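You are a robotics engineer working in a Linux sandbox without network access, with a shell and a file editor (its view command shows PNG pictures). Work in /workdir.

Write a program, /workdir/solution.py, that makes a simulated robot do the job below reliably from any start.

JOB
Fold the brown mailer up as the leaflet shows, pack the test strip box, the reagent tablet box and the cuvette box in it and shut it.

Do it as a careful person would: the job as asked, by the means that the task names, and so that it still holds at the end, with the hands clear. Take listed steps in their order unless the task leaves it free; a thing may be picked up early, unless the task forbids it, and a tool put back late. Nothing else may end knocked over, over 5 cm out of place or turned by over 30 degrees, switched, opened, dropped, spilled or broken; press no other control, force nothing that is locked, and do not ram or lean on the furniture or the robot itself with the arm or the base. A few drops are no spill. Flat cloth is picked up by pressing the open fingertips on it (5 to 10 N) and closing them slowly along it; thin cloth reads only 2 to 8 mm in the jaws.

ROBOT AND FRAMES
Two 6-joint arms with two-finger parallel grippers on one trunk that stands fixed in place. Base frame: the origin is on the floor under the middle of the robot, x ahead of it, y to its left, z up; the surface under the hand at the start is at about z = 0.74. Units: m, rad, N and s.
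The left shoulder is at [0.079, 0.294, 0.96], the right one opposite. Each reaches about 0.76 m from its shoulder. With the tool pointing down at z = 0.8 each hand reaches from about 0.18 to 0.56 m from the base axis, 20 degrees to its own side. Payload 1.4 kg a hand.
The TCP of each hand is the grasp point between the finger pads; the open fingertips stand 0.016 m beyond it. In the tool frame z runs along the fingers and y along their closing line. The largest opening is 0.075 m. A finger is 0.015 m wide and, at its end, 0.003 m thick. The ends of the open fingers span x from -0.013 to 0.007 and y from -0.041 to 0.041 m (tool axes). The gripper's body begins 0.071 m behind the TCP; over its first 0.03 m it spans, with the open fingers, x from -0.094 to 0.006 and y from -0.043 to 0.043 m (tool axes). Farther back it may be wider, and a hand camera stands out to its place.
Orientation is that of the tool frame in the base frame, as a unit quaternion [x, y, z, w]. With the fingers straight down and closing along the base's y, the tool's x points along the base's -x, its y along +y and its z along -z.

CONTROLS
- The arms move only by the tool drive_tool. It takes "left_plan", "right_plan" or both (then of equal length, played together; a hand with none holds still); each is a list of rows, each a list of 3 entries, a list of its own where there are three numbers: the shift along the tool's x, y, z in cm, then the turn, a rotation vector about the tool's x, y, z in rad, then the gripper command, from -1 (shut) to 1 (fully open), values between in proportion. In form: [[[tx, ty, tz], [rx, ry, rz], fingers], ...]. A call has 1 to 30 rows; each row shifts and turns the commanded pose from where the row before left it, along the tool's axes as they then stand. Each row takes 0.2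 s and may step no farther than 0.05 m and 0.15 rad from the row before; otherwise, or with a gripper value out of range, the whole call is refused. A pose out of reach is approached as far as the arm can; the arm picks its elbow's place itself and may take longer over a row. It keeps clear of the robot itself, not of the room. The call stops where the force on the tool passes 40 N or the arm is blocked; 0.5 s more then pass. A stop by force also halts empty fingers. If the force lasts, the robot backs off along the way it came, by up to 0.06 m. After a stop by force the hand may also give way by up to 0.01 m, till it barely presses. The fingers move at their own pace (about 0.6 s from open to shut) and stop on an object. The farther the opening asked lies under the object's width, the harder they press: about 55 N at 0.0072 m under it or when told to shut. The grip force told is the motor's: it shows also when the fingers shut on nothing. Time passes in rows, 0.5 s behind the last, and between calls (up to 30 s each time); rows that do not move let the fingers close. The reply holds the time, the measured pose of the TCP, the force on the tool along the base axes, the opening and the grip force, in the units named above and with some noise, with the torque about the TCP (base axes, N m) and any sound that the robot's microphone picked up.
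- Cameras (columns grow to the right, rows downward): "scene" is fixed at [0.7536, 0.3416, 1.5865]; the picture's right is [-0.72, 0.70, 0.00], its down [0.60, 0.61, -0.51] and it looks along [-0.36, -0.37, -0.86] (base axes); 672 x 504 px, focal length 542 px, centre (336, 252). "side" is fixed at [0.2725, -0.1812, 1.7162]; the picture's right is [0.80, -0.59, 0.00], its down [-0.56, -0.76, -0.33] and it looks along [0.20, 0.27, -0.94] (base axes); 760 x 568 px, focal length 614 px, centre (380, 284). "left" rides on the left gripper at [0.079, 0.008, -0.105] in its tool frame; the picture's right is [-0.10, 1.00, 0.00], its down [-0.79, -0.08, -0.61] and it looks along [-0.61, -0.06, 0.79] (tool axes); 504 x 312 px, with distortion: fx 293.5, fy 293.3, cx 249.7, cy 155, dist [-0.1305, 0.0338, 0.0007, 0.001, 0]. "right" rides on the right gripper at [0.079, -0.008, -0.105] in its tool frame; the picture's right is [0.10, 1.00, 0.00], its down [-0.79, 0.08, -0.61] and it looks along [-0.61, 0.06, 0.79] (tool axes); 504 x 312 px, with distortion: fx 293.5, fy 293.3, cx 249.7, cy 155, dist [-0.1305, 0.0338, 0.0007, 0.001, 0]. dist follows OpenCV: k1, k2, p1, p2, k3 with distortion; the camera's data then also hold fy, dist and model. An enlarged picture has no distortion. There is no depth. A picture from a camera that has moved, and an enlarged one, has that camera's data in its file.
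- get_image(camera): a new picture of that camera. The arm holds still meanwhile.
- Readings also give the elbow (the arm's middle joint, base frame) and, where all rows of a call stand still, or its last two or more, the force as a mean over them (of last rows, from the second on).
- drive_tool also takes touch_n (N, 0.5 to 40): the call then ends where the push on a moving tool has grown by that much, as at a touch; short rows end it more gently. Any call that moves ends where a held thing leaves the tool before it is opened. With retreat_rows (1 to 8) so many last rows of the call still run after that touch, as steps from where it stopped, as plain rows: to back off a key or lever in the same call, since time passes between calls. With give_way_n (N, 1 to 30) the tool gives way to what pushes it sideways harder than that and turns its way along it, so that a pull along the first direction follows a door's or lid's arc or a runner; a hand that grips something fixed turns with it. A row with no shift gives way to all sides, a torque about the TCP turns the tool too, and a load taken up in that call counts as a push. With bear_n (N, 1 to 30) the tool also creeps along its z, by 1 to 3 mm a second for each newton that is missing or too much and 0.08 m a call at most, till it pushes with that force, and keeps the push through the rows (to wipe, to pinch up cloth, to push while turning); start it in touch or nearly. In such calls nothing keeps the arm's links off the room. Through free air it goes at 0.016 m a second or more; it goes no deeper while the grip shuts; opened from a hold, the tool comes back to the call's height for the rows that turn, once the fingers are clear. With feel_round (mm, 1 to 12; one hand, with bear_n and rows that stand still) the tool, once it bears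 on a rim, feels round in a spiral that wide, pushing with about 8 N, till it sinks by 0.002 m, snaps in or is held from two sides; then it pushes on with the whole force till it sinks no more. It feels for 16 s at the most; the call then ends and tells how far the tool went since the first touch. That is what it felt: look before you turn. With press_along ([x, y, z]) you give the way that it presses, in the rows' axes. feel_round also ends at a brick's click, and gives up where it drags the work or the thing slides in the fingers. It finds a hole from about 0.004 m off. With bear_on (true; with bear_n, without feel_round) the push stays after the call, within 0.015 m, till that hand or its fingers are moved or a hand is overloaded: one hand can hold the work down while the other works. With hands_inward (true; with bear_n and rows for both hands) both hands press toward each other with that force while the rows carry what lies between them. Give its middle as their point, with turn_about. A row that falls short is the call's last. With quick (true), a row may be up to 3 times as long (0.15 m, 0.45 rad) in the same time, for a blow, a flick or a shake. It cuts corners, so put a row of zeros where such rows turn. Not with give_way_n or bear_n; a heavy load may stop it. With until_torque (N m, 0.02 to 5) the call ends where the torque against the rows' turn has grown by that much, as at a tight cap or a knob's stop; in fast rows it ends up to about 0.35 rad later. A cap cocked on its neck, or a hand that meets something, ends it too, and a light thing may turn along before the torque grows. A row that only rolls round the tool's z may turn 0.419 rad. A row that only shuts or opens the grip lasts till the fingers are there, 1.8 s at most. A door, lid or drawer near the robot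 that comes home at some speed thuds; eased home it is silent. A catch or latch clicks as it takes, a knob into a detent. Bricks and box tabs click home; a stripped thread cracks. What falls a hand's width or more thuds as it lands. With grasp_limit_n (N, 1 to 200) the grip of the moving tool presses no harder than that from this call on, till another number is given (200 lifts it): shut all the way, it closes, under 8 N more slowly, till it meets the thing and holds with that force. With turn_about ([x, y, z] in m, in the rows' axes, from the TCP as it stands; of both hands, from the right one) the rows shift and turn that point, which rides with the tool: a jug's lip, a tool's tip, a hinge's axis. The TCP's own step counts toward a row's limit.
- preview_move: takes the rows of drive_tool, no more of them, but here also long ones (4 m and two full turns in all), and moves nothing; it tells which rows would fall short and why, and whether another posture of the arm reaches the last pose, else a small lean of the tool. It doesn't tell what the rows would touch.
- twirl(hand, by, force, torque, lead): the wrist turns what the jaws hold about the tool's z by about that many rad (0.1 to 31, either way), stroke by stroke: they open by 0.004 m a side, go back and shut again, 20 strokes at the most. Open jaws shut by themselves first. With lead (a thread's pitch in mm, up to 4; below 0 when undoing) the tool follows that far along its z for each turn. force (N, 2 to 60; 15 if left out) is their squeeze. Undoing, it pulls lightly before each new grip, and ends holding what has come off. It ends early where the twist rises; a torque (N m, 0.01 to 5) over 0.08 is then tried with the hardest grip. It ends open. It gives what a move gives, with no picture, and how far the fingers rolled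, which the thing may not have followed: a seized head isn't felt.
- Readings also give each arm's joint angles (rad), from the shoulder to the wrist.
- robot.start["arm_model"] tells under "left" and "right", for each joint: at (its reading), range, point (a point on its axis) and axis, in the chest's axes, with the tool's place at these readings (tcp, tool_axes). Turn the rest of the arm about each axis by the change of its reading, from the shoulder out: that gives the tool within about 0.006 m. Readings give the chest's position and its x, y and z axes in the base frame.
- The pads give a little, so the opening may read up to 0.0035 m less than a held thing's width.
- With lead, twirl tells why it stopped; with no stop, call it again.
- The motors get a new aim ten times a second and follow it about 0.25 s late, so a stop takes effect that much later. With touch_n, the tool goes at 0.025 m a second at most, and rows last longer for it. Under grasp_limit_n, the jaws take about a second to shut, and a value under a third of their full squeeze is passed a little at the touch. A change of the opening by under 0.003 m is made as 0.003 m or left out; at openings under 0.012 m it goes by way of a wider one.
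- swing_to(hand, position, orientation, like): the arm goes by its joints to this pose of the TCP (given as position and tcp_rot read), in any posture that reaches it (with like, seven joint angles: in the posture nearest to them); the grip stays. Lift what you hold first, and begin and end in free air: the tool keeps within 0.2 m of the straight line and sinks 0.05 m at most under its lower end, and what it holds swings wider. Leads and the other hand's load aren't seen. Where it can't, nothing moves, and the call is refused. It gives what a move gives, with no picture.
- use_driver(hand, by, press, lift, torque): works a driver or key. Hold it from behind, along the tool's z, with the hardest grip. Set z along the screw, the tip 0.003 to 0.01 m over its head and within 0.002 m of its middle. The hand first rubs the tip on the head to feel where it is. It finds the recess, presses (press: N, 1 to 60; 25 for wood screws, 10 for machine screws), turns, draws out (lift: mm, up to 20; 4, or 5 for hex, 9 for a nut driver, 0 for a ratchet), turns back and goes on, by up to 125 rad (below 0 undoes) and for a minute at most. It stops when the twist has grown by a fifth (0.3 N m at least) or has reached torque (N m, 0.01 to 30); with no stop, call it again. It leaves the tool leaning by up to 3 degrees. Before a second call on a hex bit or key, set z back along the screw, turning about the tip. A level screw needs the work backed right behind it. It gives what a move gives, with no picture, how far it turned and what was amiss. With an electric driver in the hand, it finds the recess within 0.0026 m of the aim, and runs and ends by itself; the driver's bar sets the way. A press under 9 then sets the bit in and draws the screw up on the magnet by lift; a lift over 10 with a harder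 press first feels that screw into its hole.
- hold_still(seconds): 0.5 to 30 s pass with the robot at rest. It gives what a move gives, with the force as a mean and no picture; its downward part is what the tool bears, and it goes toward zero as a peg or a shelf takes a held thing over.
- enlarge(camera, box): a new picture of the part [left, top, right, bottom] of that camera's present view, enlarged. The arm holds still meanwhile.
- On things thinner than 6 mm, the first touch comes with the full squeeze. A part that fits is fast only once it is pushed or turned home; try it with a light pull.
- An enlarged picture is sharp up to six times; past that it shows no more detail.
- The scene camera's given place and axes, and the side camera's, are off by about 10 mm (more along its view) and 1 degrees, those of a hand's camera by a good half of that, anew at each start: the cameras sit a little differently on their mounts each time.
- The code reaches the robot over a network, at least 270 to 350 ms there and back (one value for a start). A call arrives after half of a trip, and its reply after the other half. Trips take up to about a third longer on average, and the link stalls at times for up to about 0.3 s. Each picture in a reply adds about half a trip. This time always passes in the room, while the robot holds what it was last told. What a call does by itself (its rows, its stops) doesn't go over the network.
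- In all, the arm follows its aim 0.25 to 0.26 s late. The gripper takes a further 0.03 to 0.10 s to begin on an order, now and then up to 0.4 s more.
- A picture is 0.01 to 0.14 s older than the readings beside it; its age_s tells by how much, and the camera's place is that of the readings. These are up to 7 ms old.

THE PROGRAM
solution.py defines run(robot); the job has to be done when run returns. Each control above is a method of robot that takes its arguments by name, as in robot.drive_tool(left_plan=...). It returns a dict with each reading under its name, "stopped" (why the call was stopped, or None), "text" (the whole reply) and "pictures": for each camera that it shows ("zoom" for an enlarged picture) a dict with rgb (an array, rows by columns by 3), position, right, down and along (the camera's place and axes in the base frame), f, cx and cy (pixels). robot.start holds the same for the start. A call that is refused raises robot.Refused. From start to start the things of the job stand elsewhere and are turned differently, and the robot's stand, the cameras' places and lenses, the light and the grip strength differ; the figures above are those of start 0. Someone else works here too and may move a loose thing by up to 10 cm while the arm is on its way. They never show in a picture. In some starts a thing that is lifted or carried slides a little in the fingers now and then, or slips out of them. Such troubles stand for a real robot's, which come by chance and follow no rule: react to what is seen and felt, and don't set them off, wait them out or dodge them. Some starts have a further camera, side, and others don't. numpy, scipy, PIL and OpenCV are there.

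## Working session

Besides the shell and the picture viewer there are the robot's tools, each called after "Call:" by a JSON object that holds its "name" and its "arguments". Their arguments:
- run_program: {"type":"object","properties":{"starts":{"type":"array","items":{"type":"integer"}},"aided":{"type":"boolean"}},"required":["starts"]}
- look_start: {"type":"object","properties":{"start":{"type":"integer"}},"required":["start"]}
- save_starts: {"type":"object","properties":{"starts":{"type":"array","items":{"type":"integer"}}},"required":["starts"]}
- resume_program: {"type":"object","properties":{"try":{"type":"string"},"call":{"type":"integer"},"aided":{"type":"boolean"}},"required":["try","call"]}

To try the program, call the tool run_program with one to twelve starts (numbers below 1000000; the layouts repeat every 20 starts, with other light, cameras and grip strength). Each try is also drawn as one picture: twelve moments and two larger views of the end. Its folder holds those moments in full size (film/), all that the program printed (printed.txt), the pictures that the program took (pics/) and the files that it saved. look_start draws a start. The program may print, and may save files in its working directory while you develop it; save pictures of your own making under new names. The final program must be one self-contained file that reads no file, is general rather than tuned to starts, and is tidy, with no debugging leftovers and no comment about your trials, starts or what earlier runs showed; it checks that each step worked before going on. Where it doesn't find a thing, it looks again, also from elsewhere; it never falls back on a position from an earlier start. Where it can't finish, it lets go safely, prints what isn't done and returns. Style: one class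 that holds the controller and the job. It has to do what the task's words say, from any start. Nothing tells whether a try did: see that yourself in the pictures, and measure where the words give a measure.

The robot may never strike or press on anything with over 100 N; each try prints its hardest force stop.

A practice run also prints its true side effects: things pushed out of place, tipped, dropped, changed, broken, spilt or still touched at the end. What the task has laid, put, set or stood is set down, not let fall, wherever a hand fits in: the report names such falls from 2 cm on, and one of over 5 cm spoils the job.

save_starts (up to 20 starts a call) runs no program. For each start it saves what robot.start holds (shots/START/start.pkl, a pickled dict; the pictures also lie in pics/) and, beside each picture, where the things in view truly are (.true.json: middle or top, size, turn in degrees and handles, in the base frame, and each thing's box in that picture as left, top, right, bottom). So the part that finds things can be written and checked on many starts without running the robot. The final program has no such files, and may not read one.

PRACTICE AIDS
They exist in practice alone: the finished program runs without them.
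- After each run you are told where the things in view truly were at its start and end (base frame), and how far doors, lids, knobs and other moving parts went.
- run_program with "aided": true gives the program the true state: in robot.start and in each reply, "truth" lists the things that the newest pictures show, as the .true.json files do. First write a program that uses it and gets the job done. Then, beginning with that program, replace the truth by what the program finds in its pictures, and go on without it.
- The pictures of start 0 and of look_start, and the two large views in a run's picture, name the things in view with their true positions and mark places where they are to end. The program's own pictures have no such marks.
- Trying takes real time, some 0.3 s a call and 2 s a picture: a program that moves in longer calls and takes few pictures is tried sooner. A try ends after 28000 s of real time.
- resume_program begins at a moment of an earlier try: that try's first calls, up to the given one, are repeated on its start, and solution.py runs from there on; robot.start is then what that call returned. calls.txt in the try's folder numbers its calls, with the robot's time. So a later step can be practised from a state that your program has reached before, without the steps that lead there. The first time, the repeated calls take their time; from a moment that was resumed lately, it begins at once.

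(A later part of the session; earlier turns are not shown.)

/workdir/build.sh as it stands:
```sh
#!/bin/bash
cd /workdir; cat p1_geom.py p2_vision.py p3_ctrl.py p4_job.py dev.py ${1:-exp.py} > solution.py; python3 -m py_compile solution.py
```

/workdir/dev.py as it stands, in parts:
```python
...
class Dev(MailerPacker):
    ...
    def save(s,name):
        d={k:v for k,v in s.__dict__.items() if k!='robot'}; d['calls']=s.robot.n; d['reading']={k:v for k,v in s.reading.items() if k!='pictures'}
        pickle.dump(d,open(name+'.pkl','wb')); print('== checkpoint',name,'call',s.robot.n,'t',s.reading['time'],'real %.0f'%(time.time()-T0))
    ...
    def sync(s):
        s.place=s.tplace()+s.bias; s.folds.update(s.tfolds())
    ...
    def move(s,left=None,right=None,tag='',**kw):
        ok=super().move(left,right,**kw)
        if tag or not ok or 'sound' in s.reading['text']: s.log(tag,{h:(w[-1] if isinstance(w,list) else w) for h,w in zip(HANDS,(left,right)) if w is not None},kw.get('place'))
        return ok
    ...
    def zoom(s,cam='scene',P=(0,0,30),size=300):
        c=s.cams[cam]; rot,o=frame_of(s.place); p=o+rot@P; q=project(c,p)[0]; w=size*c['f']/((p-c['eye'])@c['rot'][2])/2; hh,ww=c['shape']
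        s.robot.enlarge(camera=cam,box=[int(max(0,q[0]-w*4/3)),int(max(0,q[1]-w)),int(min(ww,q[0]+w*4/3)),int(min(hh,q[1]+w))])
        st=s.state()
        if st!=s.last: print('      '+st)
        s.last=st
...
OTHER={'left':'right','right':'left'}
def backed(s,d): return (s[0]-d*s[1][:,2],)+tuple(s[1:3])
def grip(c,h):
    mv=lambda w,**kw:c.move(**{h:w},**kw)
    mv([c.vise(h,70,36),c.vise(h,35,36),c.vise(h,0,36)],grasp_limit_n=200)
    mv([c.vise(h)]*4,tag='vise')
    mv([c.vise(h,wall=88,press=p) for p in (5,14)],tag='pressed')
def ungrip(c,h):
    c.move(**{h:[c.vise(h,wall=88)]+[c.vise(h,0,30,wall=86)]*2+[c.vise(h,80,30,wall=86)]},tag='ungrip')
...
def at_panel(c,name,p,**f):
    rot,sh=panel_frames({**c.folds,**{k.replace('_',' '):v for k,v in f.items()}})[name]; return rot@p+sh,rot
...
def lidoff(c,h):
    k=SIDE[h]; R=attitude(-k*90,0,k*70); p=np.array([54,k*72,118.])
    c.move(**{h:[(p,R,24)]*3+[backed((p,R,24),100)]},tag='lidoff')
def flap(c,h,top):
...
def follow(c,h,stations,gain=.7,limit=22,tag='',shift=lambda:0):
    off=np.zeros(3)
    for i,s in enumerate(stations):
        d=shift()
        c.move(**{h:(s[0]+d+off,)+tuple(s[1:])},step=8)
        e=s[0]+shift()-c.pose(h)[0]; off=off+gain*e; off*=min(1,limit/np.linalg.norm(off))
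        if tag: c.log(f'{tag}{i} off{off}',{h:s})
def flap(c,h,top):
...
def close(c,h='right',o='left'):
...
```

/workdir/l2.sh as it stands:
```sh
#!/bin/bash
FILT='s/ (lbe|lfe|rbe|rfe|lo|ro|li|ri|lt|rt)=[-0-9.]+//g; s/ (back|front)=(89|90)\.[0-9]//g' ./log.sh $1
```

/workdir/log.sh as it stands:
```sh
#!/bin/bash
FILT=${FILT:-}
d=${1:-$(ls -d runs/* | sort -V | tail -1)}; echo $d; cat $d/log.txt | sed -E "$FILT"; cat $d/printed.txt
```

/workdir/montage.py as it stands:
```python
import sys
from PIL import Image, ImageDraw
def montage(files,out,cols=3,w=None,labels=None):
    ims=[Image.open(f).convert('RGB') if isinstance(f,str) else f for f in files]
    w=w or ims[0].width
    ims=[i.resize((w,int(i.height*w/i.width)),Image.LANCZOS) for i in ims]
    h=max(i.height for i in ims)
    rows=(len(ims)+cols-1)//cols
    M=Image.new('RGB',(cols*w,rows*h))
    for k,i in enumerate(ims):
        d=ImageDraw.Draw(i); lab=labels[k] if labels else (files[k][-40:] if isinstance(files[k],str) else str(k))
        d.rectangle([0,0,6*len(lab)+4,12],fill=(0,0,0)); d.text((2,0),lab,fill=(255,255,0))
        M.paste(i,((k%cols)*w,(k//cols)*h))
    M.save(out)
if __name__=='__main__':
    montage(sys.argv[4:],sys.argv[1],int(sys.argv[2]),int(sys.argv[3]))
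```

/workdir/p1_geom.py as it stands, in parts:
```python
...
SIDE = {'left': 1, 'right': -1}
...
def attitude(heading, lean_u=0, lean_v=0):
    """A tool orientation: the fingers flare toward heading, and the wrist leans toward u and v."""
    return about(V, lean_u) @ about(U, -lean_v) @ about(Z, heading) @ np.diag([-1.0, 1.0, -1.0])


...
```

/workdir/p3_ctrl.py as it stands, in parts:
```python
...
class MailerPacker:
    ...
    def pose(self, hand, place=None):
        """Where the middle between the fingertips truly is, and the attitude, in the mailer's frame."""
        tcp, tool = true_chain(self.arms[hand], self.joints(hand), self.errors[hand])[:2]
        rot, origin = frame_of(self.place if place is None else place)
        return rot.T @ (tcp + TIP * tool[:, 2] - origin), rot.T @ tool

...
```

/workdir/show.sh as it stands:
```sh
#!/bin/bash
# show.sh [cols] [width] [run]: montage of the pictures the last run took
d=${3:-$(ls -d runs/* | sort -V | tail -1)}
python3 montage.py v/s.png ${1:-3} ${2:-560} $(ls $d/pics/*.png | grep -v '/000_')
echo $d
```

Call:
{"name": "resume_program", "arguments": {"try": "050_start16", "call": 183, "aided": true}}

```text
start 16: the program ran to its end; ended at 496 s after 55 calls; force stops 0; side effects: kit box back is still touched; kit box lid is still touched; kit box flap is still touched; picture: runs/054_start16/film.png
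truly, at the start (base frame, m): brown mailer middle [0.356, 0.009, 0.741], turned -85.0 degrees; test strip box middle [0.516, 0.378, 0.748], turned 173.0 degrees; brown mailer inside top [0.36, 0.01, 0.743], turned -85.0 degrees; reagent tablet box middle [0.301, 0.296, 0.749], turned -110.0 degrees; cuvette box middle [0.278, -0.244, 0.748], turned -64.0 degrees; brown mailer right outer wall middle [0.367, -0.119, 0.741], turned to -0.0 degrees (shut 90.0, open 0.0); brown mailer right front ear middle [0.284, -0.117, 0.741], turned to -0.0 degrees (shut 90.0, open 0.0); brown mailer right wall top middle [0.371, -0.153, 0.741], turned to 0.0 degrees (shut 90.0, open 0.0); brown mailer left inner wall middle [0.338, 0.204, 0.741], turned to 0.0 degrees (shut 90.0, open 0.0); brown mailer right inner wall middle [0.374, -0.186, 0.741], turned to 0.0 degrees (shut 90.0, open 0.0); brown mailer front wall middle [0.272, 0.002, 0.741], turned to 0.0 degrees (shut 90.0, open 0.0); brown mailer right back ear middle [0.449, -0.102, 0.741], turned to 0.0 degrees (shut 90.0, open 0.0); brown mailer left wall top middle [0.341, 0.171, 0.741], turned to 0.0 degrees (shut 90.0, open 0.0); brown mailer back wall middle [0.44, 0.017, 0.741], turned to -0.0 degrees (shut 90.0, open 0.0); brown mailer left outer wall middle [0.344, 0.138, 0.741], turned to -0.0 degrees (shut 90.0, open 0.0); brown mailer left back ear middle [0.428, 0.135, 0.741], turned to 0.0 degrees (shut 90.0, open 0.0)
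truly, at the end (base frame, m): brown mailer middle [0.393, -0.008, 0.741], turned -91.0 degrees; test strip box middle [0.516, 0.378, 0.748], turned 173.0 degrees; brown mailer inside top [0.397, -0.008, 0.743], turned -91.0 degrees; reagent tablet box middle [0.301, 0.296, 0.749], turned -110.0 degrees; cuvette box middle [0.25, -0.258, 0.748], turned -47.0 degrees; brown mailer tuck flap middle [0.36, -0.007, 0.831], turned to 128.8 degrees (shut 90.0, open 0.0); brown mailer lid middle [0.401, -0.008, 0.83], turned to 57.0 degrees (shut 90.0, open 0.0); brown mailer back wall middle [0.447, -0.009, 0.772], turned to 91.3 degrees (shut 90.0, open 0.0); brown mailer front wall middle [0.339, -0.007, 0.772], turned to 89.4 degrees (shut 90.0, open 0.0); brown mailer left inner wall middle [0.395, 0.083, 0.774], turned to 99.6 degrees (shut 90.0, open 0.0); brown mailer left lid wing middle [0.391, 0.08, 0.811], turned to 88.7 degrees (shut 90.0, open 0.0); brown mailer left wall top middle [0.395, 0.087, 0.803], turned to 79.6 degrees (shut 90.0, open 0.0); brown mailer left outer wall middle [0.395, 0.091, 0.772], turned to 89.6 degrees (shut 90.0, open 0.0); brown mailer left front ear middle [0.365, 0.088, 0.771], turned to 89.5 degrees (shut 90.0, open 0.0); brown mailer right wall top middle [0.391, -0.103, 0.803], turned to 85.6 degrees (shut 90.0, open 0.0); brown mailer right lid wing middle [0.401, -0.117, 0.833], turned to -9.7 degrees (shut 90.0, open 0.0)
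truly, parts that move: brown mailer right outer wall turns from 90 (shut) to 0 (open) degrees: -0 at the start, -0 to 89.6 on the way, 89.6 at the end; brown mailer right front ear turns from 90 (shut) to 0 (open) degrees: -0 at the start, -0 to 89.5 on the way, 89.5 at the end; brown mailer right wall top turns from 90 (shut) to 0 (open) degrees: 0 at the start, 0 to 85.6 on the way, 85.6 at the end; brown mailer left inner wall turns from 90 (shut) to 0 (open) degrees: 0 at the start, 0 to 99.6 on the way, 99.6 at the end; brown mailer right inner wall turns from 90 (shut) to 0 (open) degrees: 0 at the start, 0 to 96.5 on the way, 93.7 at the end; brown mailer front wall turns from 90 (shut) to 0 (open) degrees: 0 at the start, 0 to 91.3 on the way, 89.4 at the end; brown mailer right back ear turns from 90 (shut) to 0 (open) degrees: 0 at the start, 0 to 89.5 on the way, 89.5 at the end; brown mailer left wall top turns from 90 (shut) to 0 (open) degrees: 0 at the start, 0 to 79.7 on the way, 79.6 at the end
```

```bash
cd /workdir; ./l2.sh | grep -v '^f[0-5] ' | tail -n +10; ./show.sh 3 500
```

```text
      M[-14.  -3.] -3deg tilt1 z2 flap=30.4 lw=4.8
      M[-13.  -3.] -3deg tilt1 z2 flap=59.4 lw=4.6
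f6 off[-7.8 -1.8 -2.2] #193 | r [ -0.8  -2.8 176.5] e[-10.5  -2.8   2.9] F[3. 1. 5.] g0.0 
      M[-11.  -3.] -2deg tilt1 z2 flap=84.3 lw=4.0 lid=1.3
f7 off[1.8 3.4 3.8] #194 | r [ -7.8  -7.8 154.5] e[-17.4  -7.8  -7.7] F[3. 2. 2.] g0.0 
      M[-7. -1.] -1deg tilt3 z2 flap=106.9 lw=3.4 lid=2.4
f8 off[ 7.8  7.7 10.7] #195 | r [  2.1  -5.4 147.9] e[-8.5 -5.4 -9.1] F[-5. -4.  1.] g0.0 
      M[0. 2.] 0deg tilt3 z2 flap=113.4 lw=3.3 lid=3.1
f9 off[ 8.2  8.9 13.7] #196 | r [ 11.2  -0.7 153.5] e[ 0.7 -0.7 -3.5] F[-5. -2.  2.] g0.0 
      M[2. 2.] 0deg tilt2 z2 flap=110.8 lw=3.3 lid=2.8
      M[3. 3.] 0deg tilt2 z2 flap=110.5 lw=3.3 lid=2.8
off #199 | r [ 12.  -62.1 261.8] e[ 0.9  1.6 -1.5] F[ 2.  0. -1.] g0.0 
      M[4. 2.] 0deg tilt1 z0 flap=64.3 lw=3.4 lid=1.2
== checkpoint flap call 199 t 410.0 real 105
lidoff #201 | l [ 52.6 165.6 154.1] e[-1.4 -0.4  1.9] F[-4. -3.  0.] g24.0 
      M[0. 0.] 0deg flap=64.2 lw=5.2
vise #204 | l [-55.6  57.   35.8] e[-1.9 -1.   2.3] F[1. 1. 1.] g2.4 
      M[-2.  0.] 0deg flap=64.2 lw=5.2
pressed #205 | l [-58.1  59.6  33.6] e[-3.   1.6  0.1] F[ 1. -1. 12.] g2.4 
      M[-2.  1.] 0deg tilt2 z2 flap=64.2 lw=5.2
behind wing #206 | r [  78.3 -122.9  114.4] e[0.1 0.1 1.5] F[-0. -1.  2.] g0.0 
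      M[0. 0.] 0deg tilt2 z2 lw=5.2
top #207 | r [ 45.7 -55.  116.3] e[12.4  1.   4.1] F[ 3. -3.  0.] g0.0 
      M[-2.  1.] -1deg tilt4 z4 flap=59.8 front=91.2 lid=13.8 rw=10.4
      M[-3.  1.] -1deg tilt4 z4 flap=59.8 front=91.3 lid=13.8 rw=10.4
off #210 | r [  16.1 -177.6  167.9] e[ 0.1  1.  -1.4] F[-1. -0. -1.] g0.0 
      M[-6. -3.] -3deg tilt2 z2 back=91.0 flap=58.2 lw=5.3 lid=4.4 rw=4.0
ungrip #211 | l [-61.4 105.5  98.9] e[-0.7  0.5  0.9] F[ 0.  1. -2.] g29.4 
      M[-1. -0.] 0deg flap=58.2 lw=5.3 lid=3.9 rw=4.0
== checkpoint wingR call 211 t 440.2 real 189
vise #214 | r [-53.3 -56.6  32.8] e[ 0.4  1.4 -0.7] F[ 1. -0.  1.] g2.4 
      M[2. 0.] 1deg flap=58.2 lw=5.3 lid=3.9 rw=4.0
pressed #215 | r [-56.5 -58.5  30.9] e[-1.3 -0.5 -2.6] F[ 2.  2. 14.] g2.4 
      M[1. 0.] 1deg tilt3 z4 flap=58.2 lw=5.3 lid=3.9 rw=4.0
behind wing #216 | l [ 69.9 123.9 117. ] e[-1.1 -1.3  2.9] F[-3. -0.  1.] g0.0 
      M[0. 0.] 0deg tilt3 z4 lw=5.3
top #217 | l [ 34.   54.9 114.8] e[ 4.4 -1.1  4.1] F[-6.  1.  2.] g0.0 
      M[ 1. -1.] -1deg tilt1 z2 flap=58.2 front=88.7 lw=151.4
      M[ 1. -1.] -1deg tilt1 z2 flap=58.2 front=88.6 lw=151.2
off #220 | l [ 10.2 177.5 166.6] e[-2.2 -1.1 -0.6] F[ 0. -0. -2.] g0.0 
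      M[ 1. -1.] -1deg tilt1 z2 front=88.7 lw=88.8 lid=1.7 rw=4.0
ungrip #221 | r [ -60.8 -104.7   96.4] e[-0.   0.3 -1.5] F[ 3.  2. -2.] g30.3 
      M[0. 0.] 0deg flap=58.2 front=88.9 lw=88.8 lid=2.1 rw=4.0
== checkpoint wings call 221 t 468.8 real 259
over #222 | l [61.4 27.1 43.6] e[-1.6 -0.9  1.6] F[ 5.  0. -3.] g0.0 | r [ 46.4  16.6 190.9] e[0.1 1.6 0.3] F[0. 1. 2.] g27.3 
      M[-2. -0.] 0deg flap=58.2 lw=88.7 lid=2.1
press #223 | r [ 40.5  13.  164.2] e[-5.8 -2.  -4.5] F[1. 1. 6.] g27.3 
      M[-2. -0.] 0deg flap=98.1 lw=88.7 lid=5.0 rw=4.0
L5 #224 | r [ 25.1  13.1 160.3] e[-9.6 -1.9 -7.5] F[-2. -2.  3.] g23.4 
      M[-2. -0.] 0deg flap=97.7 lw=88.7 lid=10.7 rw=4.0
L12 #225 | r [ 14.2  13.8 159.2] e[-7.9 -1.2 -6.6] F[2. 2. 3.] g23.4 
      M[-2. -0.] 0deg back=91.3 flap=93.1 lw=88.7 lid=14.9 rw=4.0
L20 #226 | r [  5.7  14.4 157. ] e[-2.4 -0.6 -4.8] F[5. 3. 4.] g23.4 
      M[-2. -0.] 0deg back=91.3 flap=90.1 lw=88.7 lid=17.8 rw=4.0
L30 #227 | r [ -8.7  14.3 150. ] e[-0.8 -0.7 -2.9] F[3. 3. 4.] g23.7 
      M[-2. -0.] 0deg back=91.3 flap=82.3 lw=88.7 lid=26.8 rw=4.0
L40 #228 | r [-21.9  13.8 136.4] e[-1.4 -1.2 -2.4] F[1. 3. 3.] g27.9 
      M[-2. -0.] 0deg back=91.3 flap=80.9 lw=88.7 lid=37.1 rw=4.0
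L48 #229 | r [-29.1  14.1 125.1] e[-1.  -0.9 -0.8] F[1. 0. 3.] g31.2 
      M[-2. -0.] 0deg back=91.3 flap=80.2 lw=88.7 lid=44.2
== checkpoint V call 229 t 484.8 real 288
      M[-2. -0.] 0deg back=91.3 flap=80.2 lw=88.7 lid=44.2
L50 80 #231 | l [60.9 26.4 43.2] e[-2.1 -1.6  1.2] F[ 0.  1. -0.] g0.0 | r [-31.8  12.9 117. ] e[-1.2 -2.1 -3.5] F[1. 2. 3.] g34.2 
      M[-1. -0.] 0deg back=91.3 flap=85.6 lw=88.7 lid=48.4 rw=-3.5
L52 92 #232 | l [60.1 26.5 43.1] e[-2.9 -1.5  1.1] F[ 4.  0. -1.] g0.0 | r [-30.7  12.3 109.8] e[-0.6 -2.7 -2.8] F[-0.  2.  3.] g37.2 
      M[-1. -0.] 0deg back=91.3 flap=95.5 lw=88.7 lid=50.5 rw=-5.2
L53 104 #233 | l [60.1 25.9 43.5] e[-2.9 -2.1  1.5] F[-0.  0. -0.] g0.0 | r [-27.1  12.3 104.3] e[-0.3 -2.7 -2.9] F[-0.  1.  3.] g37.2 
      M[0. 0.] 1deg back=91.3 flap=106.8 lw=88.7 lid=51.4 rw=-6.1
L54 113 #234 | l [60.3 25.8 43.5] e[-2.7 -2.2  1.5] F[0. 1. 1.] g0.0 | r [-22.3  12.3 101.2] e[ 0.9 -2.7 -2.4] F[-4. -2.  4.] g35.4 
      M[1. 0.] 1deg back=91.2 flap=115.7 lw=88.7 lid=51.7 rw=-6.5
L60 113 #236 | l [60.3 25.8 43.5] e[-2.7 -2.2  1.5] F[1. 0. 0.] g0.0 | r [-22.8  12.4  94.5] e[ 2.9 -2.6 -1.1] F[-4. -3.  4.] g35.7 
      M[1. 0.] 1deg back=91.2 flap=119.2 lw=88.7 lid=55.6 rw=-9.1
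L66 112 #237 | l [59.6 25.8 43.4] e[-3.4 -2.2  1.4] F[ 5. -1. -0.] g0.0 | r [-21.7  13.2  92.4] e[ 8.  -1.8  1.8] F[-1. -1.  5.] g31.2 
      M[0. 0.] 1deg back=91.3 flap=128.8 lw=88.7 lid=57.0 rw=-9.7
== checkpoint in call 238 t 495.1 real 316
runs/054_start16
```

```bash
cd /workdir
cat >> dev.py <<'E'
def rider(c,o,q):
    p0,R0=c.pose(o); q=np.array(q,float)
    def shift():
        p,R=c.pose(o); return p+R@R0.T@(q-p0)-q
    return shift
def wing(c,h,top=155):
    k=SIDE[h]; mv=lambda w,**kw:c.move(**{h:w},**kw); name=h+' wing'
    def st(a,off=5,F=0):
        p,rot=at_panel(c,name,[163,k*124,-off],**{h+'_wing':a}); return (p,attitude(k*78,np.interp(a,[0,60,150],[10,0,-14]),k*50),0,F*rot[:,2])
    a0=c.folds[name]; s0=st(a0,22); shift=rider(c,OTHER[h],[54,k*87,110])
    mv([backed(s0,110),backed(s0,45),s0],tag='behind wing')
    mv([st(a,F=4.5) for a in np.linspace(a0,top-25,11)],step=12,tag='most')
    follow(c,h,[st(a,F=4) for a in (top-12,top,top,top)],tag='w',shift=shift)
    c.robot.hold_still(seconds=5)
    e=[st(a) for a in (120,100,80,62)]
    mv(e+[backed(e[-1],90)],step=20,tag='off')
def shut(c,h='right'):
    mv=lambda w,**kw:c.move(**{h:w},**kw); R=attitude(90,-25,-25); y=R[:,1]*np.sign(R[0,1])
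    for L,w in ((68,42),(72,52),(78,56),(84,56),(88,56),(90,56),(91,56)):
        p=at_panel(c,'lid',[200,15,-1],lid=L,back=90)[0]
        mv([(p-y*w/2+2.5*Z,R,w,(0,0,-6))]*2,step=4,tag=f'L{L}')
    c.robot.hold_still(seconds=6); c.zoom('scene',(0,0,60),260)
    c.move([([90,60,45],attitude(0,0,58),0),([90,220,100],attitude(0,0,58),0)],[(p-y*w/2+10*Z,R,w),(p-y*w/2+[-30,-120,100],R,w)],step=15,tag='free')
    c.robot.hold_still(seconds=8); c.zoom('scene',(0,0,60),260)
E
cat > exp.py <<'E'
def run(robot):
    c=Dev(robot,'054_start16/flap.pkl'); c.sync()
    c.move(None,([20,-210,200],attitude(0,0,-48),0))
    wing(c,'right'); c.sync()
    lidoff(c,'left'); c.sync(); c.save('wingR')
    c.move([([40,220,190],attitude(0,0,50),0)],([-60,-190,150],attitude(30,0,-40),30))
    grip(c,'right'); c.sync()
    wing(c,'left'); c.sync()
    ungrip(c,'right'); c.sync(); c.save('wings')
    close(c); shut(c)
E
./build.sh
```

```text
(no output)
```

Call:
{"name": "resume_program", "arguments": {"try": "054_start16", "call": 199, "aided": true}}

```text
start 16: the program ran to its end; ended at 526 s after 52 calls; force stops 0; side effects: none; picture: runs/055_start16/film.png
truly, at the start (base frame, m): brown mailer middle [0.356, 0.009, 0.741], turned -85.0 degrees; test strip box middle [0.516, 0.378, 0.748], turned 173.0 degrees; brown mailer inside top [0.36, 0.01, 0.743], turned -85.0 degrees; reagent tablet box middle [0.301, 0.296, 0.749], turned -110.0 degrees; cuvette box middle [0.278, -0.244, 0.748], turned -64.0 degrees; brown mailer right outer wall middle [0.367, -0.119, 0.741], turned to -0.0 degrees (shut 90.0, open 0.0); brown mailer right front ear middle [0.284, -0.117, 0.741], turned to -0.0 degrees (shut 90.0, open 0.0); brown mailer right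 wall top middle [0.371, -0.153, 0.741], turned to 0.0 degrees (shut 90.0, open 0.0); brown mailer left inner wall middle [0.338, 0.204, 0.741], turned to 0.0 degrees (shut 90.0, open 0.0); brown mailer right inner wall middle [0.374, -0.186, 0.741], turned to 0.0 degrees (shut 90.0, open 0.0); brown mailer front wall middle [0.272, 0.002, 0.741], turned to 0.0 degrees (shut 90.0, open 0.0); brown mailer right back ear middle [0.449, -0.102, 0.741], turned to 0.0 degrees (shut 90.0, open 0.0); brown mailer left wall top middle [0.341, 0.171, 0.741], turned to 0.0 degrees (shut 90.0, open 0.0); brown mailer back wall middle [0.44, 0.017, 0.741], turned to -0.0 degrees (shut 90.0, open 0.0); brown mailer left outer wall middle [0.344, 0.138, 0.741], turned to -0.0 degrees (shut 90.0, open 0.0); brown mailer left back ear middle [0.428, 0.135, 0.741], turned to 0.0 degrees (shut 90.0, open 0.0)
truly, at the end (base frame, m): brown mailer middle [0.391, -0.009, 0.741], turned -88.0 degrees; test strip box middle [0.516, 0.378, 0.748], turned 173.0 degrees; brown mailer inside top [0.395, -0.008, 0.743], turned -88.0 degrees; reagent tablet box middle [0.301, 0.296, 0.749], turned -110.0 degrees; cuvette box middle [0.25, -0.258, 0.748], turned -47.0 degrees; brown mailer right wall top middle [0.395, -0.104, 0.803], turned to 82.9 degrees (shut 90.0, open 0.0); brown mailer right lid wing middle [0.396, -0.096, 0.779], turned to 89.0 degrees (shut 90.0, open 0.0); brown mailer right inner wall middle [0.395, -0.1, 0.773], turned to 96.4 degrees (shut 90.0, open 0.0); brown mailer right outer wall middle [0.396, -0.107, 0.772], turned to 89.6 degrees (shut 90.0, open 0.0); brown mailer lid middle [0.392, -0.009, 0.801], turned to 90.5 degrees (shut 90.0, open 0.0); brown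 mailer front wall middle [0.337, -0.011, 0.772], turned to 89.1 degrees (shut 90.0, open 0.0); brown mailer tuck flap middle [0.34, -0.011, 0.772], turned to 89.1 degrees (shut 90.0, open 0.0); brown mailer right back ear middle [0.425, -0.102, 0.77], turned to 89.5 degrees (shut 90.0, open 0.0); brown mailer left wall top middle [0.388, 0.086, 0.803], turned to 79.7 degrees (shut 90.0, open 0.0); brown mailer left outer wall middle [0.387, 0.09, 0.772], turned to 89.6 degrees (shut 90.0, open 0.0); brown mailer left inner wall middle [0.388, 0.083, 0.774], turned to 99.5 degrees (shut 90.0, open 0.0)
truly, parts that move: brown mailer right outer wall turns from 90 (shut) to 0 (open) degrees: -0 at the start, -0 to 89.6 on the way, 89.6 at the end; brown mailer right front ear turns from 90 (shut) to 0 (open) degrees: -0 at the start, -0 to 89.5 on the way, 89.5 at the end; brown mailer right wall top turns from 90 (shut) to 0 (open) degrees: 0 at the start, 0 to 82.9 on the way, 82.9 at the end; brown mailer left inner wall turns from 90 (shut) to 0 (open) degrees: 0 at the start, 0 to 99.5 on the way, 99.5 at the end; brown mailer right inner wall turns from 90 (shut) to 0 (open) degrees: 0 at the start, 0 to 96.5 on the way, 96.4 at the end; brown mailer front wall turns from 90 (shut) to 0 (open) degrees: 0 at the start, 0 to 90.4 on the way, 89.1 at the end; brown mailer right back ear turns from 90 (shut) to 0 (open) degrees: 0 at the start, 0 to 89.5 on the way, 89.5 at the end; brown mailer left wall top turns from 90 (shut) to 0 (open) degrees: 0 at the start, 0 to 79.7 on the way, 79.7 at the end
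```

```bash
cd /workdir; ./l2.sh | sed -E 's/ back=91\.[0-9]//; s/\| l \[(59|6)[^|]*\|/|/'; ./show.sh 3 500
```

```text
runs/055_start16
behind wing #201 | r [  76.6 -123.3  111.4] e[0.7 0.7 0.3] F[ 4. -1. -1.] g0.0 
      M[-1.  0.] 0deg flap=64.2 lw=3.4 lid=0.8
most #202 | r [ 24.8 -66.9 110.3] e[4.9 1.3 0.6] F[ 0. -1. -2.] g0.0 
      M[-4.  0.] 0deg flap=64.2 lw=3.5 rw=136.1
w0 off[-4.3 -0.2 -0.9] #203 | r [ 28.1 -60.8 111. ] e[3.1 0.6 1.2] F[ 0. -2. -2.] g0.0 
      M[-3.  0.] 0deg flap=64.2 lw=3.5 rw=146.1
w1 off[-5.6  0.6 -0.7] #204 | r [ 30.4 -56.7 109.8] e[-0.5 -0.5 -0.1] F[-5. -2.  1.] g0.0 
      M[-2.  1.] 0deg flap=64.2 lw=3.4 rw=151.8
w2 off[-6.7  0.3 -0.9] #205 | r [ 30.2 -55.3 110.4] e[-0.7  1.   0.4] F[ 0. -2.  0.] g0.0 
      M[-2.  1.] 0deg flap=64.2 lw=3.3 rw=152.1
w3 off[-7.5  0.1 -1. ] #206 | r [ 29.8 -55.3 110.3] e[-1.1  0.9  0.3] F[ 1. -2. -1.] g0.0 
      M[-2.  1.] 0deg flap=64.2 lw=3.3 rw=151.4
off #208 | r [  22.4 -177.9  166.9] e[-0.1  1.2 -0.6] F[ 0. -0. -1.] g0.0 
      M[-2.  0.] 0deg flap=64.2 lw=3.3 rw=89.1
lidoff #209 | l [ 51.9 166.5 152.7] e[-2.1  0.6  0.5] F[-4. -2.  1.] g24.0 
      M[0. 0.] 0deg flap=64.2 lw=5.2 rw=89.1
== checkpoint wingR call 209 t 435.5 real 167
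vise #212 | r [-52.  -57.5  32.8] e[ 1.9  0.5 -0.7] F[0. 1. 1.] g2.4 
      M[ 2. -0.] 1deg lw=5.2 rw=89.1
pressed #213 | r [-55.5 -59.7  30.7] e[-0.4 -1.7 -2.8] F[ 2.  1. 12.] g2.4 
      M[ 2. -0.] 1deg tilt3 z2 lw=5.2 rw=89.1
behind wing #214 | l [ 72.7 124.5 111.8] e[-0.8 -1.5  1.1] F[0. 1. 1.] g0.0 
      M[0. 0.] 0deg tilt3 z2 lw=5.2 rw=89.1
most #215 | l [ 24.3  66.  114.8] e[ 3.3 -2.2  4.5] F[ 2.  1. -2.] g0.0 
      M[ 2. -2.] -2deg tilt2 z2 lw=126.1 lid=-0.9
w0 off[-2.7  0.7 -3.7] #216 | l [ 31.3  59.3 114.9] e[ 5.3 -2.1  4.6] F[-1.  2.  1.] g0.0 
      M[ 2. -2.] -2deg tilt2 z2 flap=64.1 front=88.8 lw=138.3 lid=-1.5
w1 off[-4.1  0.9 -4.9] #217 | l [ 35.6  54.6 111.6] e[ 3.7 -1.6  1.2] F[-3.  1.  3.] g0.0 
      M[ 2. -2.] -2deg tilt1 z0 flap=64.1 front=88.4 lw=146.5 lid=-1.4
w2 off[-5.3  1.3 -5.5] #218 | l [ 35.2  54.5 110.6] e[ 3.3 -1.7  0.2] F[-0.  1.  2.] g0.0 
      M[ 2. -2.] -2deg tilt1 z0 flap=64.1 front=88.3 lw=146.0 lid=-1.4
w3 off[-5.9  1.8 -5.4] #219 | l [ 34.4  54.2 109.6] e[ 2.5 -2.  -0.7] F[-0.  2.  1.] g0.0 
      M[ 2. -2.] -2deg tilt1 z0 flap=64.1 front=88.3 lw=145.3 lid=-1.3
off #221 | l [ 22.6 178.2 168.7] e[-0.9 -0.8  0.6] F[-0.  1. -2.] g0.0 
      M[ 2. -2.] -2deg tilt1 z2 front=88.7 lw=85.5 rw=89.0
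ungrip #222 | r [ -60.8 -104.6   95.7] e[-0.1  0.5 -2.3] F[-0. -0. -1.] g30.3 
      M[0. 0.] 0deg flap=64.0 front=88.9 lw=85.5 rw=89.0
== checkpoint wings call 222 t 467.2 real 243
over #223 | r [ 47.3  16.1 190.7] e[1.  1.1 0. ] F[2. 2. 1.] g27.3 
      M[-1.  0.] 1deg flap=64.0 lw=85.4 rw=89.0
press #224 | r [ 40.7  12.1 162.7] e[-5.6 -2.9 -6. ] F[-5. -3.  2.] g27.3 
      M[-1.  0.] 1deg flap=102.4 lw=85.4 lid=3.2 rw=89.0
L5 #225 | r [ 24.8  12.4 159.9] e[-9.9 -2.6 -7.8] F[2. 2. 4.] g23.7 
      M[-1.  0.] 1deg flap=100.7 lw=85.4 lid=8.9 rw=89.0
L12 #226 | r [ 15.6  13.4 158.7] e[-6.5 -1.6 -7.1] F[4. 3. 2.] g23.7 
      M[-1.  0.] 1deg flap=97.0 lw=85.4 lid=12.4 rw=89.0
L20 #227 | r [  6.4  13.1 157. ] e[-1.8 -1.9 -4.8] F[4. 2. 4.] g23.7 
      M[-5. -1.] 0deg flap=94.1 lw=85.4 lid=15.7 rw=89.0
L30 #228 | r [ -9.9  12.5 149.7] e[-2.  -2.5 -3.3] F[4. 2. 6.] g23.7 
      M[-5. -1.] 0deg flap=85.7 lw=85.4 lid=26.2 rw=89.0
L40 #229 | r [-23.   12.6 136.4] e[-2.5 -2.4 -2.5] F[2. 0. 4.] g28.2 
      M[-5. -1.] 0deg flap=84.5 lw=87.1 lid=36.1 rw=89.0
L48 #230 | r [-31.   12.3 123.6] e[-3.  -2.7 -2.4] F[0. 0. 5.] g31.5 
      M[-4. -1.] 0deg flap=82.9 lw=87.9 lid=44.7 rw=89.0
== checkpoint V call 230 t 483.2 real 272
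      M[-4. -1.] 0deg flap=82.9 lw=87.9 lid=44.9 rw=89.0
L50 80 #232 | r [-34.   11.6 115.8] e[-3.3 -3.4 -4.7] F[-3. -3.  2.] g34.5 
      M[-3. -1.] 0deg flap=83.6 lw=88.0 lid=49.6 rw=89.0
L52 92 #233 | r [-31.6  11.3 107.6] e[-1.5 -3.7 -5. ] F[0. 1. 2.] g37.5 
      M[ 1. -1.] 1deg flap=91.6 lw=88.1 lid=52.8 rw=89.0
L53 104 #234 | r [-28.8  10.9 102.3] e[-1.9 -4.1 -5. ] F[-1.  1.  3.] g37.5 
      M[ 1. -0.] 1deg flap=102.4 lw=88.2 lid=54.0 rw=89.0
L54 113 #235 | r [-24.2  10.6  99.3] e[-1.  -4.4 -4.3] F[-5. -1.  3.] g34.8 
      M[ 2. -0.] 2deg flap=111.3 lw=88.2 lid=55.3 rw=89.0
L60 113 #237 | r [-25.2  10.7  92.8] e[ 0.4 -4.3 -2.8] F[-4. -2.  6.] g35.1 
      M[ 3. -0.] 2deg flap=113.5 lw=88.3 lid=58.7 rw=89.0
L66 112 #238 | r [-25.1  11.   90.3] e[ 4.6 -4.  -0.3] F[-3. -0.  6.] g30.9 
      M[ 2. -0.] 2deg flap=121.0 lw=88.3 lid=61.2 rw=89.0
== checkpoint in call 239 t 493.1 real 294
L68 #240 | r [-43.2  11.7  85.1] e[-0.3 -3.3 -5.1] F[3. 2. 2.] g42.0 
      M[-7. -1.] 2deg flap=104.9 lw=88.4 lid=63.7 rw=89.0
L72 #241 | r [-47.3  11.   80.5] e[ 2.4 -4.  -2.2] F[ 1. -0.  6.] g52.2 
      M[-8. -1.] 2deg flap=104.5 front=88.9 lw=88.4 lid=64.1 rw=89.0
L78 #242 | r [-54.   10.5  69.6] e[ 0.  -4.5 -3.7] F[ 0. -0.  3.] g56.4 
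      M[-9. -2.] 2deg flap=101.9 lw=88.6 lid=73.3 rw=89.0
L84 #243 | r [-56.9   9.9  59.8] e[-1.2 -5.1 -4.7] F[ 1. -1.  3.] g56.4 
      M[-10.  -2.] 2deg flap=97.0 lw=88.8 lid=81.6 rw=89.0
L88 #244 | r [-57.8  10.1  54.5] e[-1.6 -4.9 -4.1] F[ 2. -0.  3.] g56.4 
      M[-10.  -2.] 2deg flap=93.6 lw=88.9 lid=85.8 rw=89.0
L90 #245 | r [-57.4   9.4  51. ] e[-1.  -5.6 -4.7] F[-1.  0.  6.] g56.4 
      M[-10.  -2.] 2deg flap=90.8 lw=89.0 lid=88.8 rw=89.0
L91 #246 | r [-57.9   9.7  49.3] e[-1.4 -5.3 -4.9] F[ 1. -1.  4.] g56.4 
      M[-10.  -2.] 2deg flap=89.3 lw=89.0 lid=90.3 rw=89.0
      M[-11.  -2.] 2deg flap=89.2 lw=89.0 lid=90.5 rw=89.0
free #249 | l [ 88.6 219.2 102.6] e[-1.4 -0.8  2.6] F[-4. -1.  0.] g0.0 | r [ -85.3 -103.8  150.5] e[ 1.1  1.2 -1.1] F[1. 2. 1.] g56.1 
      M[-11.  -2.] 2deg flap=89.1 lid=90.5 rw=89.0
runs/055_start16
```

```bash
cd /workdir; ls; wc -l *.py; cat build.sh; cat p1_geom.py
```

```text
__pycache__
build.sh
cal1.py
cal2.py
cal3.py
cal4.py
cal5.py
cal6.py
dev.py
exp.py
geo.py
k.py
l2.sh
lib0.py
log.sh
montage.py
mos.py
mos2.py
p1_geom.py
p2_vision.py
p3_ctrl.py
p4_job.py
pics
rect.py
rect2.py
runs
shots
show.sh
solution.py
start0
t.py
top.py
v
vis.py
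    20 cal1.py
    42 cal2.py
    26 cal3.py
    35 cal4.py
    15 cal5.py
    26 cal6.py
   267 dev.py
    10 exp.py
   136 geo.py
    14 k.py
   105 lib0.py
    16 montage.py
    17 mos.py
     8 mos2.py
   140 p1_geom.py
   181 p2_vision.py
   175 p3_ctrl.py
    62 p4_job.py
    20 rect.py
    21 rect2.py
   835 solution.py
    10 t.py
    22 top.py
    72 vis.py
  2275 total
#!/bin/bash
cd /workdir; cat p1_geom.py p2_vision.py p3_ctrl.py p4_job.py dev.py ${1:-exp.py} > solution.py; python3 -m py_compile solution.py
"""Folds a roll-end mailer from its flat blank, packs three small boxes in it and shuts it.

Lengths are in mm and angles in degrees. The mailer's own frame has its origin on the table under
the middle of the floor panel, u toward the lid, v to the left and z up.
"""
import cv2
import numpy as np
from scipy.optimize import least_squares
from scipy.spatial.transform import Rotation

HANDS = ('left', 'right')
SIDE = {'left': 1, 'right': -1}
TABLE = 740.0
CARD = 3.0
TIP = 16.0
OPEN = 75.0
JOINTS = [0, 1, 3, 4, 5, 6]
U, V, Z = np.eye(3)

# An arm's errors: joint offsets, turn and shift of its mount, turn and shift of its camera (rad, mm).
USUAL_ERRORS = np.r_[0, 0.018, 0, 0, 0, 0, 0, -0.0165, 0, 0, 0, -2.5, np.zeros(6)]
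ERROR_SPREAD = np.r_[0.015, 0.008, 0.006, 0.06, 0.06, 0.05, 0.006, 0.006, 0.004, 18, 12, 3, [0.008] * 3, [4] * 3]
WRIST_SAG = (7e-5, 6e-5)  # rad per mm that the hand's weight hangs off the two wrist joints
JOINT_STIFFNESS = np.array([300, 400, 250, 17, 15, 11]) * 1000.0  # N mm per rad
FINGER_ENDS = np.array([[5.1, 39.8, 15.5], [5.1, -39.8, 15.5]])  # as the hand's camera sees them


def blank_panels():
    """Name -> (parent, point on the crease, crease axis, outline) for every panel of the blank."""
    def both(half):
        return half + [(u, -v) for u, v in half[::-1]]

    panels = {
        'floor': (None, None, None, both([(-54, 98), (54, 98)])),
        'front': ('floor', (-54, 0), V, both([(-54, 95), (-114.5, 95)])),
        'back': ('floor', (54, 0), -V, both([(54, 95), (115, 95)])),
        'lid': ('back', (115, 0), -V, both([(115, 87), (220, 87)])),
        'flap': ('lid', (220, 0), -V, both([(220, 82), (253, 82), (263, 79), (271, 71), (273.7, 61)]))}
    ear = [(57, 95), (57.3, 140.5), (61, 144), (97.5, 144), (112.5, 120), (112.5, 95)]
    for hand, k in SIDE.items():
        for name, parent, crease, outline in (
                ('front ear', 'front', 95, [(-u, v) for u, v in ear]),
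                ('back ear', 'back', 95, ear),
                ('outer', 'floor', 98.3, [(-55, 98.3), (-55, 159.4), (55, 159.4), (55, 98.3)]),
                ('top', hand + ' outer', 159.4, [(-51.5, 159.4), (-51.5, 166), (51.5, 166), (51.5, 159.4)]),
                ('inner', hand + ' top', 166, [(-51.5, 166), (-47.7, 224.5), (47.7, 224.5), (51.5, 166)]),
                ('front tab', hand + ' inner', 224.5, [(-38.5, 224.5), (-36.5, 228), (-20.5, 228), (-18, 224.5)]),
                ('back tab', hand + ' inner', 224.5, [(38.5, 224.5), (36.5, 228), (20.5, 228), (18, 224.5)]),
                ('wing', 'lid', 87, [(117.5, 87), (121, 102), (129, 114), (143, 127), (162, 138.5),
                                     (195, 138.5), (212, 87)])):
            panels[f'{hand} {name}'] = (parent, (0, k * crease), k * U, [(u, k * v) for u, v in outline])
    return panels


PANELS = blank_panels()


def turn(vector):
    """The rotation matrix of a rotation vector in rad."""
    return cv2.Rodrigues(np.asarray(vector, float))[0]


def turn_vector(matrix):
    return Rotation.from_matrix(matrix).as_rotvec()


def about(axis, degrees):
    return turn(np.asarray(axis, float) * np.radians(degrees))


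def cos_sin(degrees):
    return np.cos(np.radians(degrees)), np.sin(np.radians(degrees))


def attitude(heading, lean_u=0, lean_v=0):
    """A tool orientation: the fingers flare toward heading, and the wrist leans toward u and v."""
    return about(V, lean_u) @ about(U, -lean_v) @ about(Z, heading) @ np.diag([-1.0, 1.0, -1.0])


def frame_of(place):
    """Rotation and origin of a thing that lies on the table at (x, y, yaw)."""
    return about(Z, place[2]), np.array([place[0], place[1], TABLE])


def panel_frames(folds):
    """Rotation and shift of each panel in the mailer's frame, given the angles of the creases."""
    frames = {}
    for name, (parent, point, axis, _) in PANELS.items():
        rot, shift = frames.get(parent, (np.eye(3), np.zeros(3)))
        if parent and folds.get(name):
            bend, pivot = about(axis, folds[name]), np.array([*point, CARD / 2])
            rot, shift = rot @ bend, shift + rot @ (pivot - bend @ pivot)
        frames[name] = rot, shift
    return frames


def chain(arm, joints):
    """TCP, tool axes, joint points and joint axes of the nominal arm at these joint angles."""
    rot, shift, points, axes = np.eye(3), np.zeros(3), [], []
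    for point, axis, angle in zip(arm['points'], arm['axes'], joints - arm['at']):
        points.append(rot @ point + shift)
        axes.append(rot @ axis)
        step = turn(axis * angle)
        rot, shift = rot @ step, shift + rot @ (point - step @ point)
    return rot @ arm['tcp'] + shift, rot @ arm['tool'], np.array(points), np.array(axes)


def true_chain(arm, joints, errors):
    """Like chain, with the arm's errors: six joint offsets, then the turn and shift of its mount."""
    tcp, tool, points, axes = chain(arm, joints)
    hand = tcp + tool @ [-35, 0, -85]
    sag = np.zeros(6)
    for j in (3, 4):
        sag[j] = WRIST_SAG[j - 3] * np.cross(hand - points[j], -Z) @ axes[j]
    tcp, tool, points, axes = chain(arm, joints + errors[:6] + sag)
    rot, foot = turn(errors[6:9]), arm['points'][0]
    shift = foot - rot @ foot + errors[9:12]
    return rot @ tcp + shift, rot @ tool, points @ rot.T + shift, axes @ rot.T


def solve_joints(forward, tcp, tool, joints):
    """The joint angles near the given ones at which forward() gives this pose, and the miss in mm."""
    for _ in range(40):
        at, rot, points, axes = forward(joints)
        miss = np.r_[tcp - at, 200 * turn_vector(tool @ rot.T)]
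        if np.linalg.norm(miss) < 0.02:
            break
        slope = np.r_[np.cross(axes, at - points).T, 200 * axes.T]
        step = np.linalg.solve(slope.T @ slope + 10 * np.eye(6), slope.T @ miss)
        joints = joints + step * min(1, 0.4 / np.abs(step).max())
    return joints, np.linalg.norm(miss)


def nominal_arm(model, chest):
    axes = np.array(model['axis'])[JOINTS]
    return {'at': np.array(model['at'])[JOINTS], 'range': np.array(model['range'])[JOINTS],
            'axes': axes / np.linalg.norm(axes, axis=1, keepdims=True),
            'points': (np.array(model['point'])[JOINTS] + chest) * 1000,
            'tcp': (np.array(model['tcp']) + chest) * 1000,
            'tool': Rotation.from_matrix(np.array(model['tool_axes']).T).as_matrix()}
```

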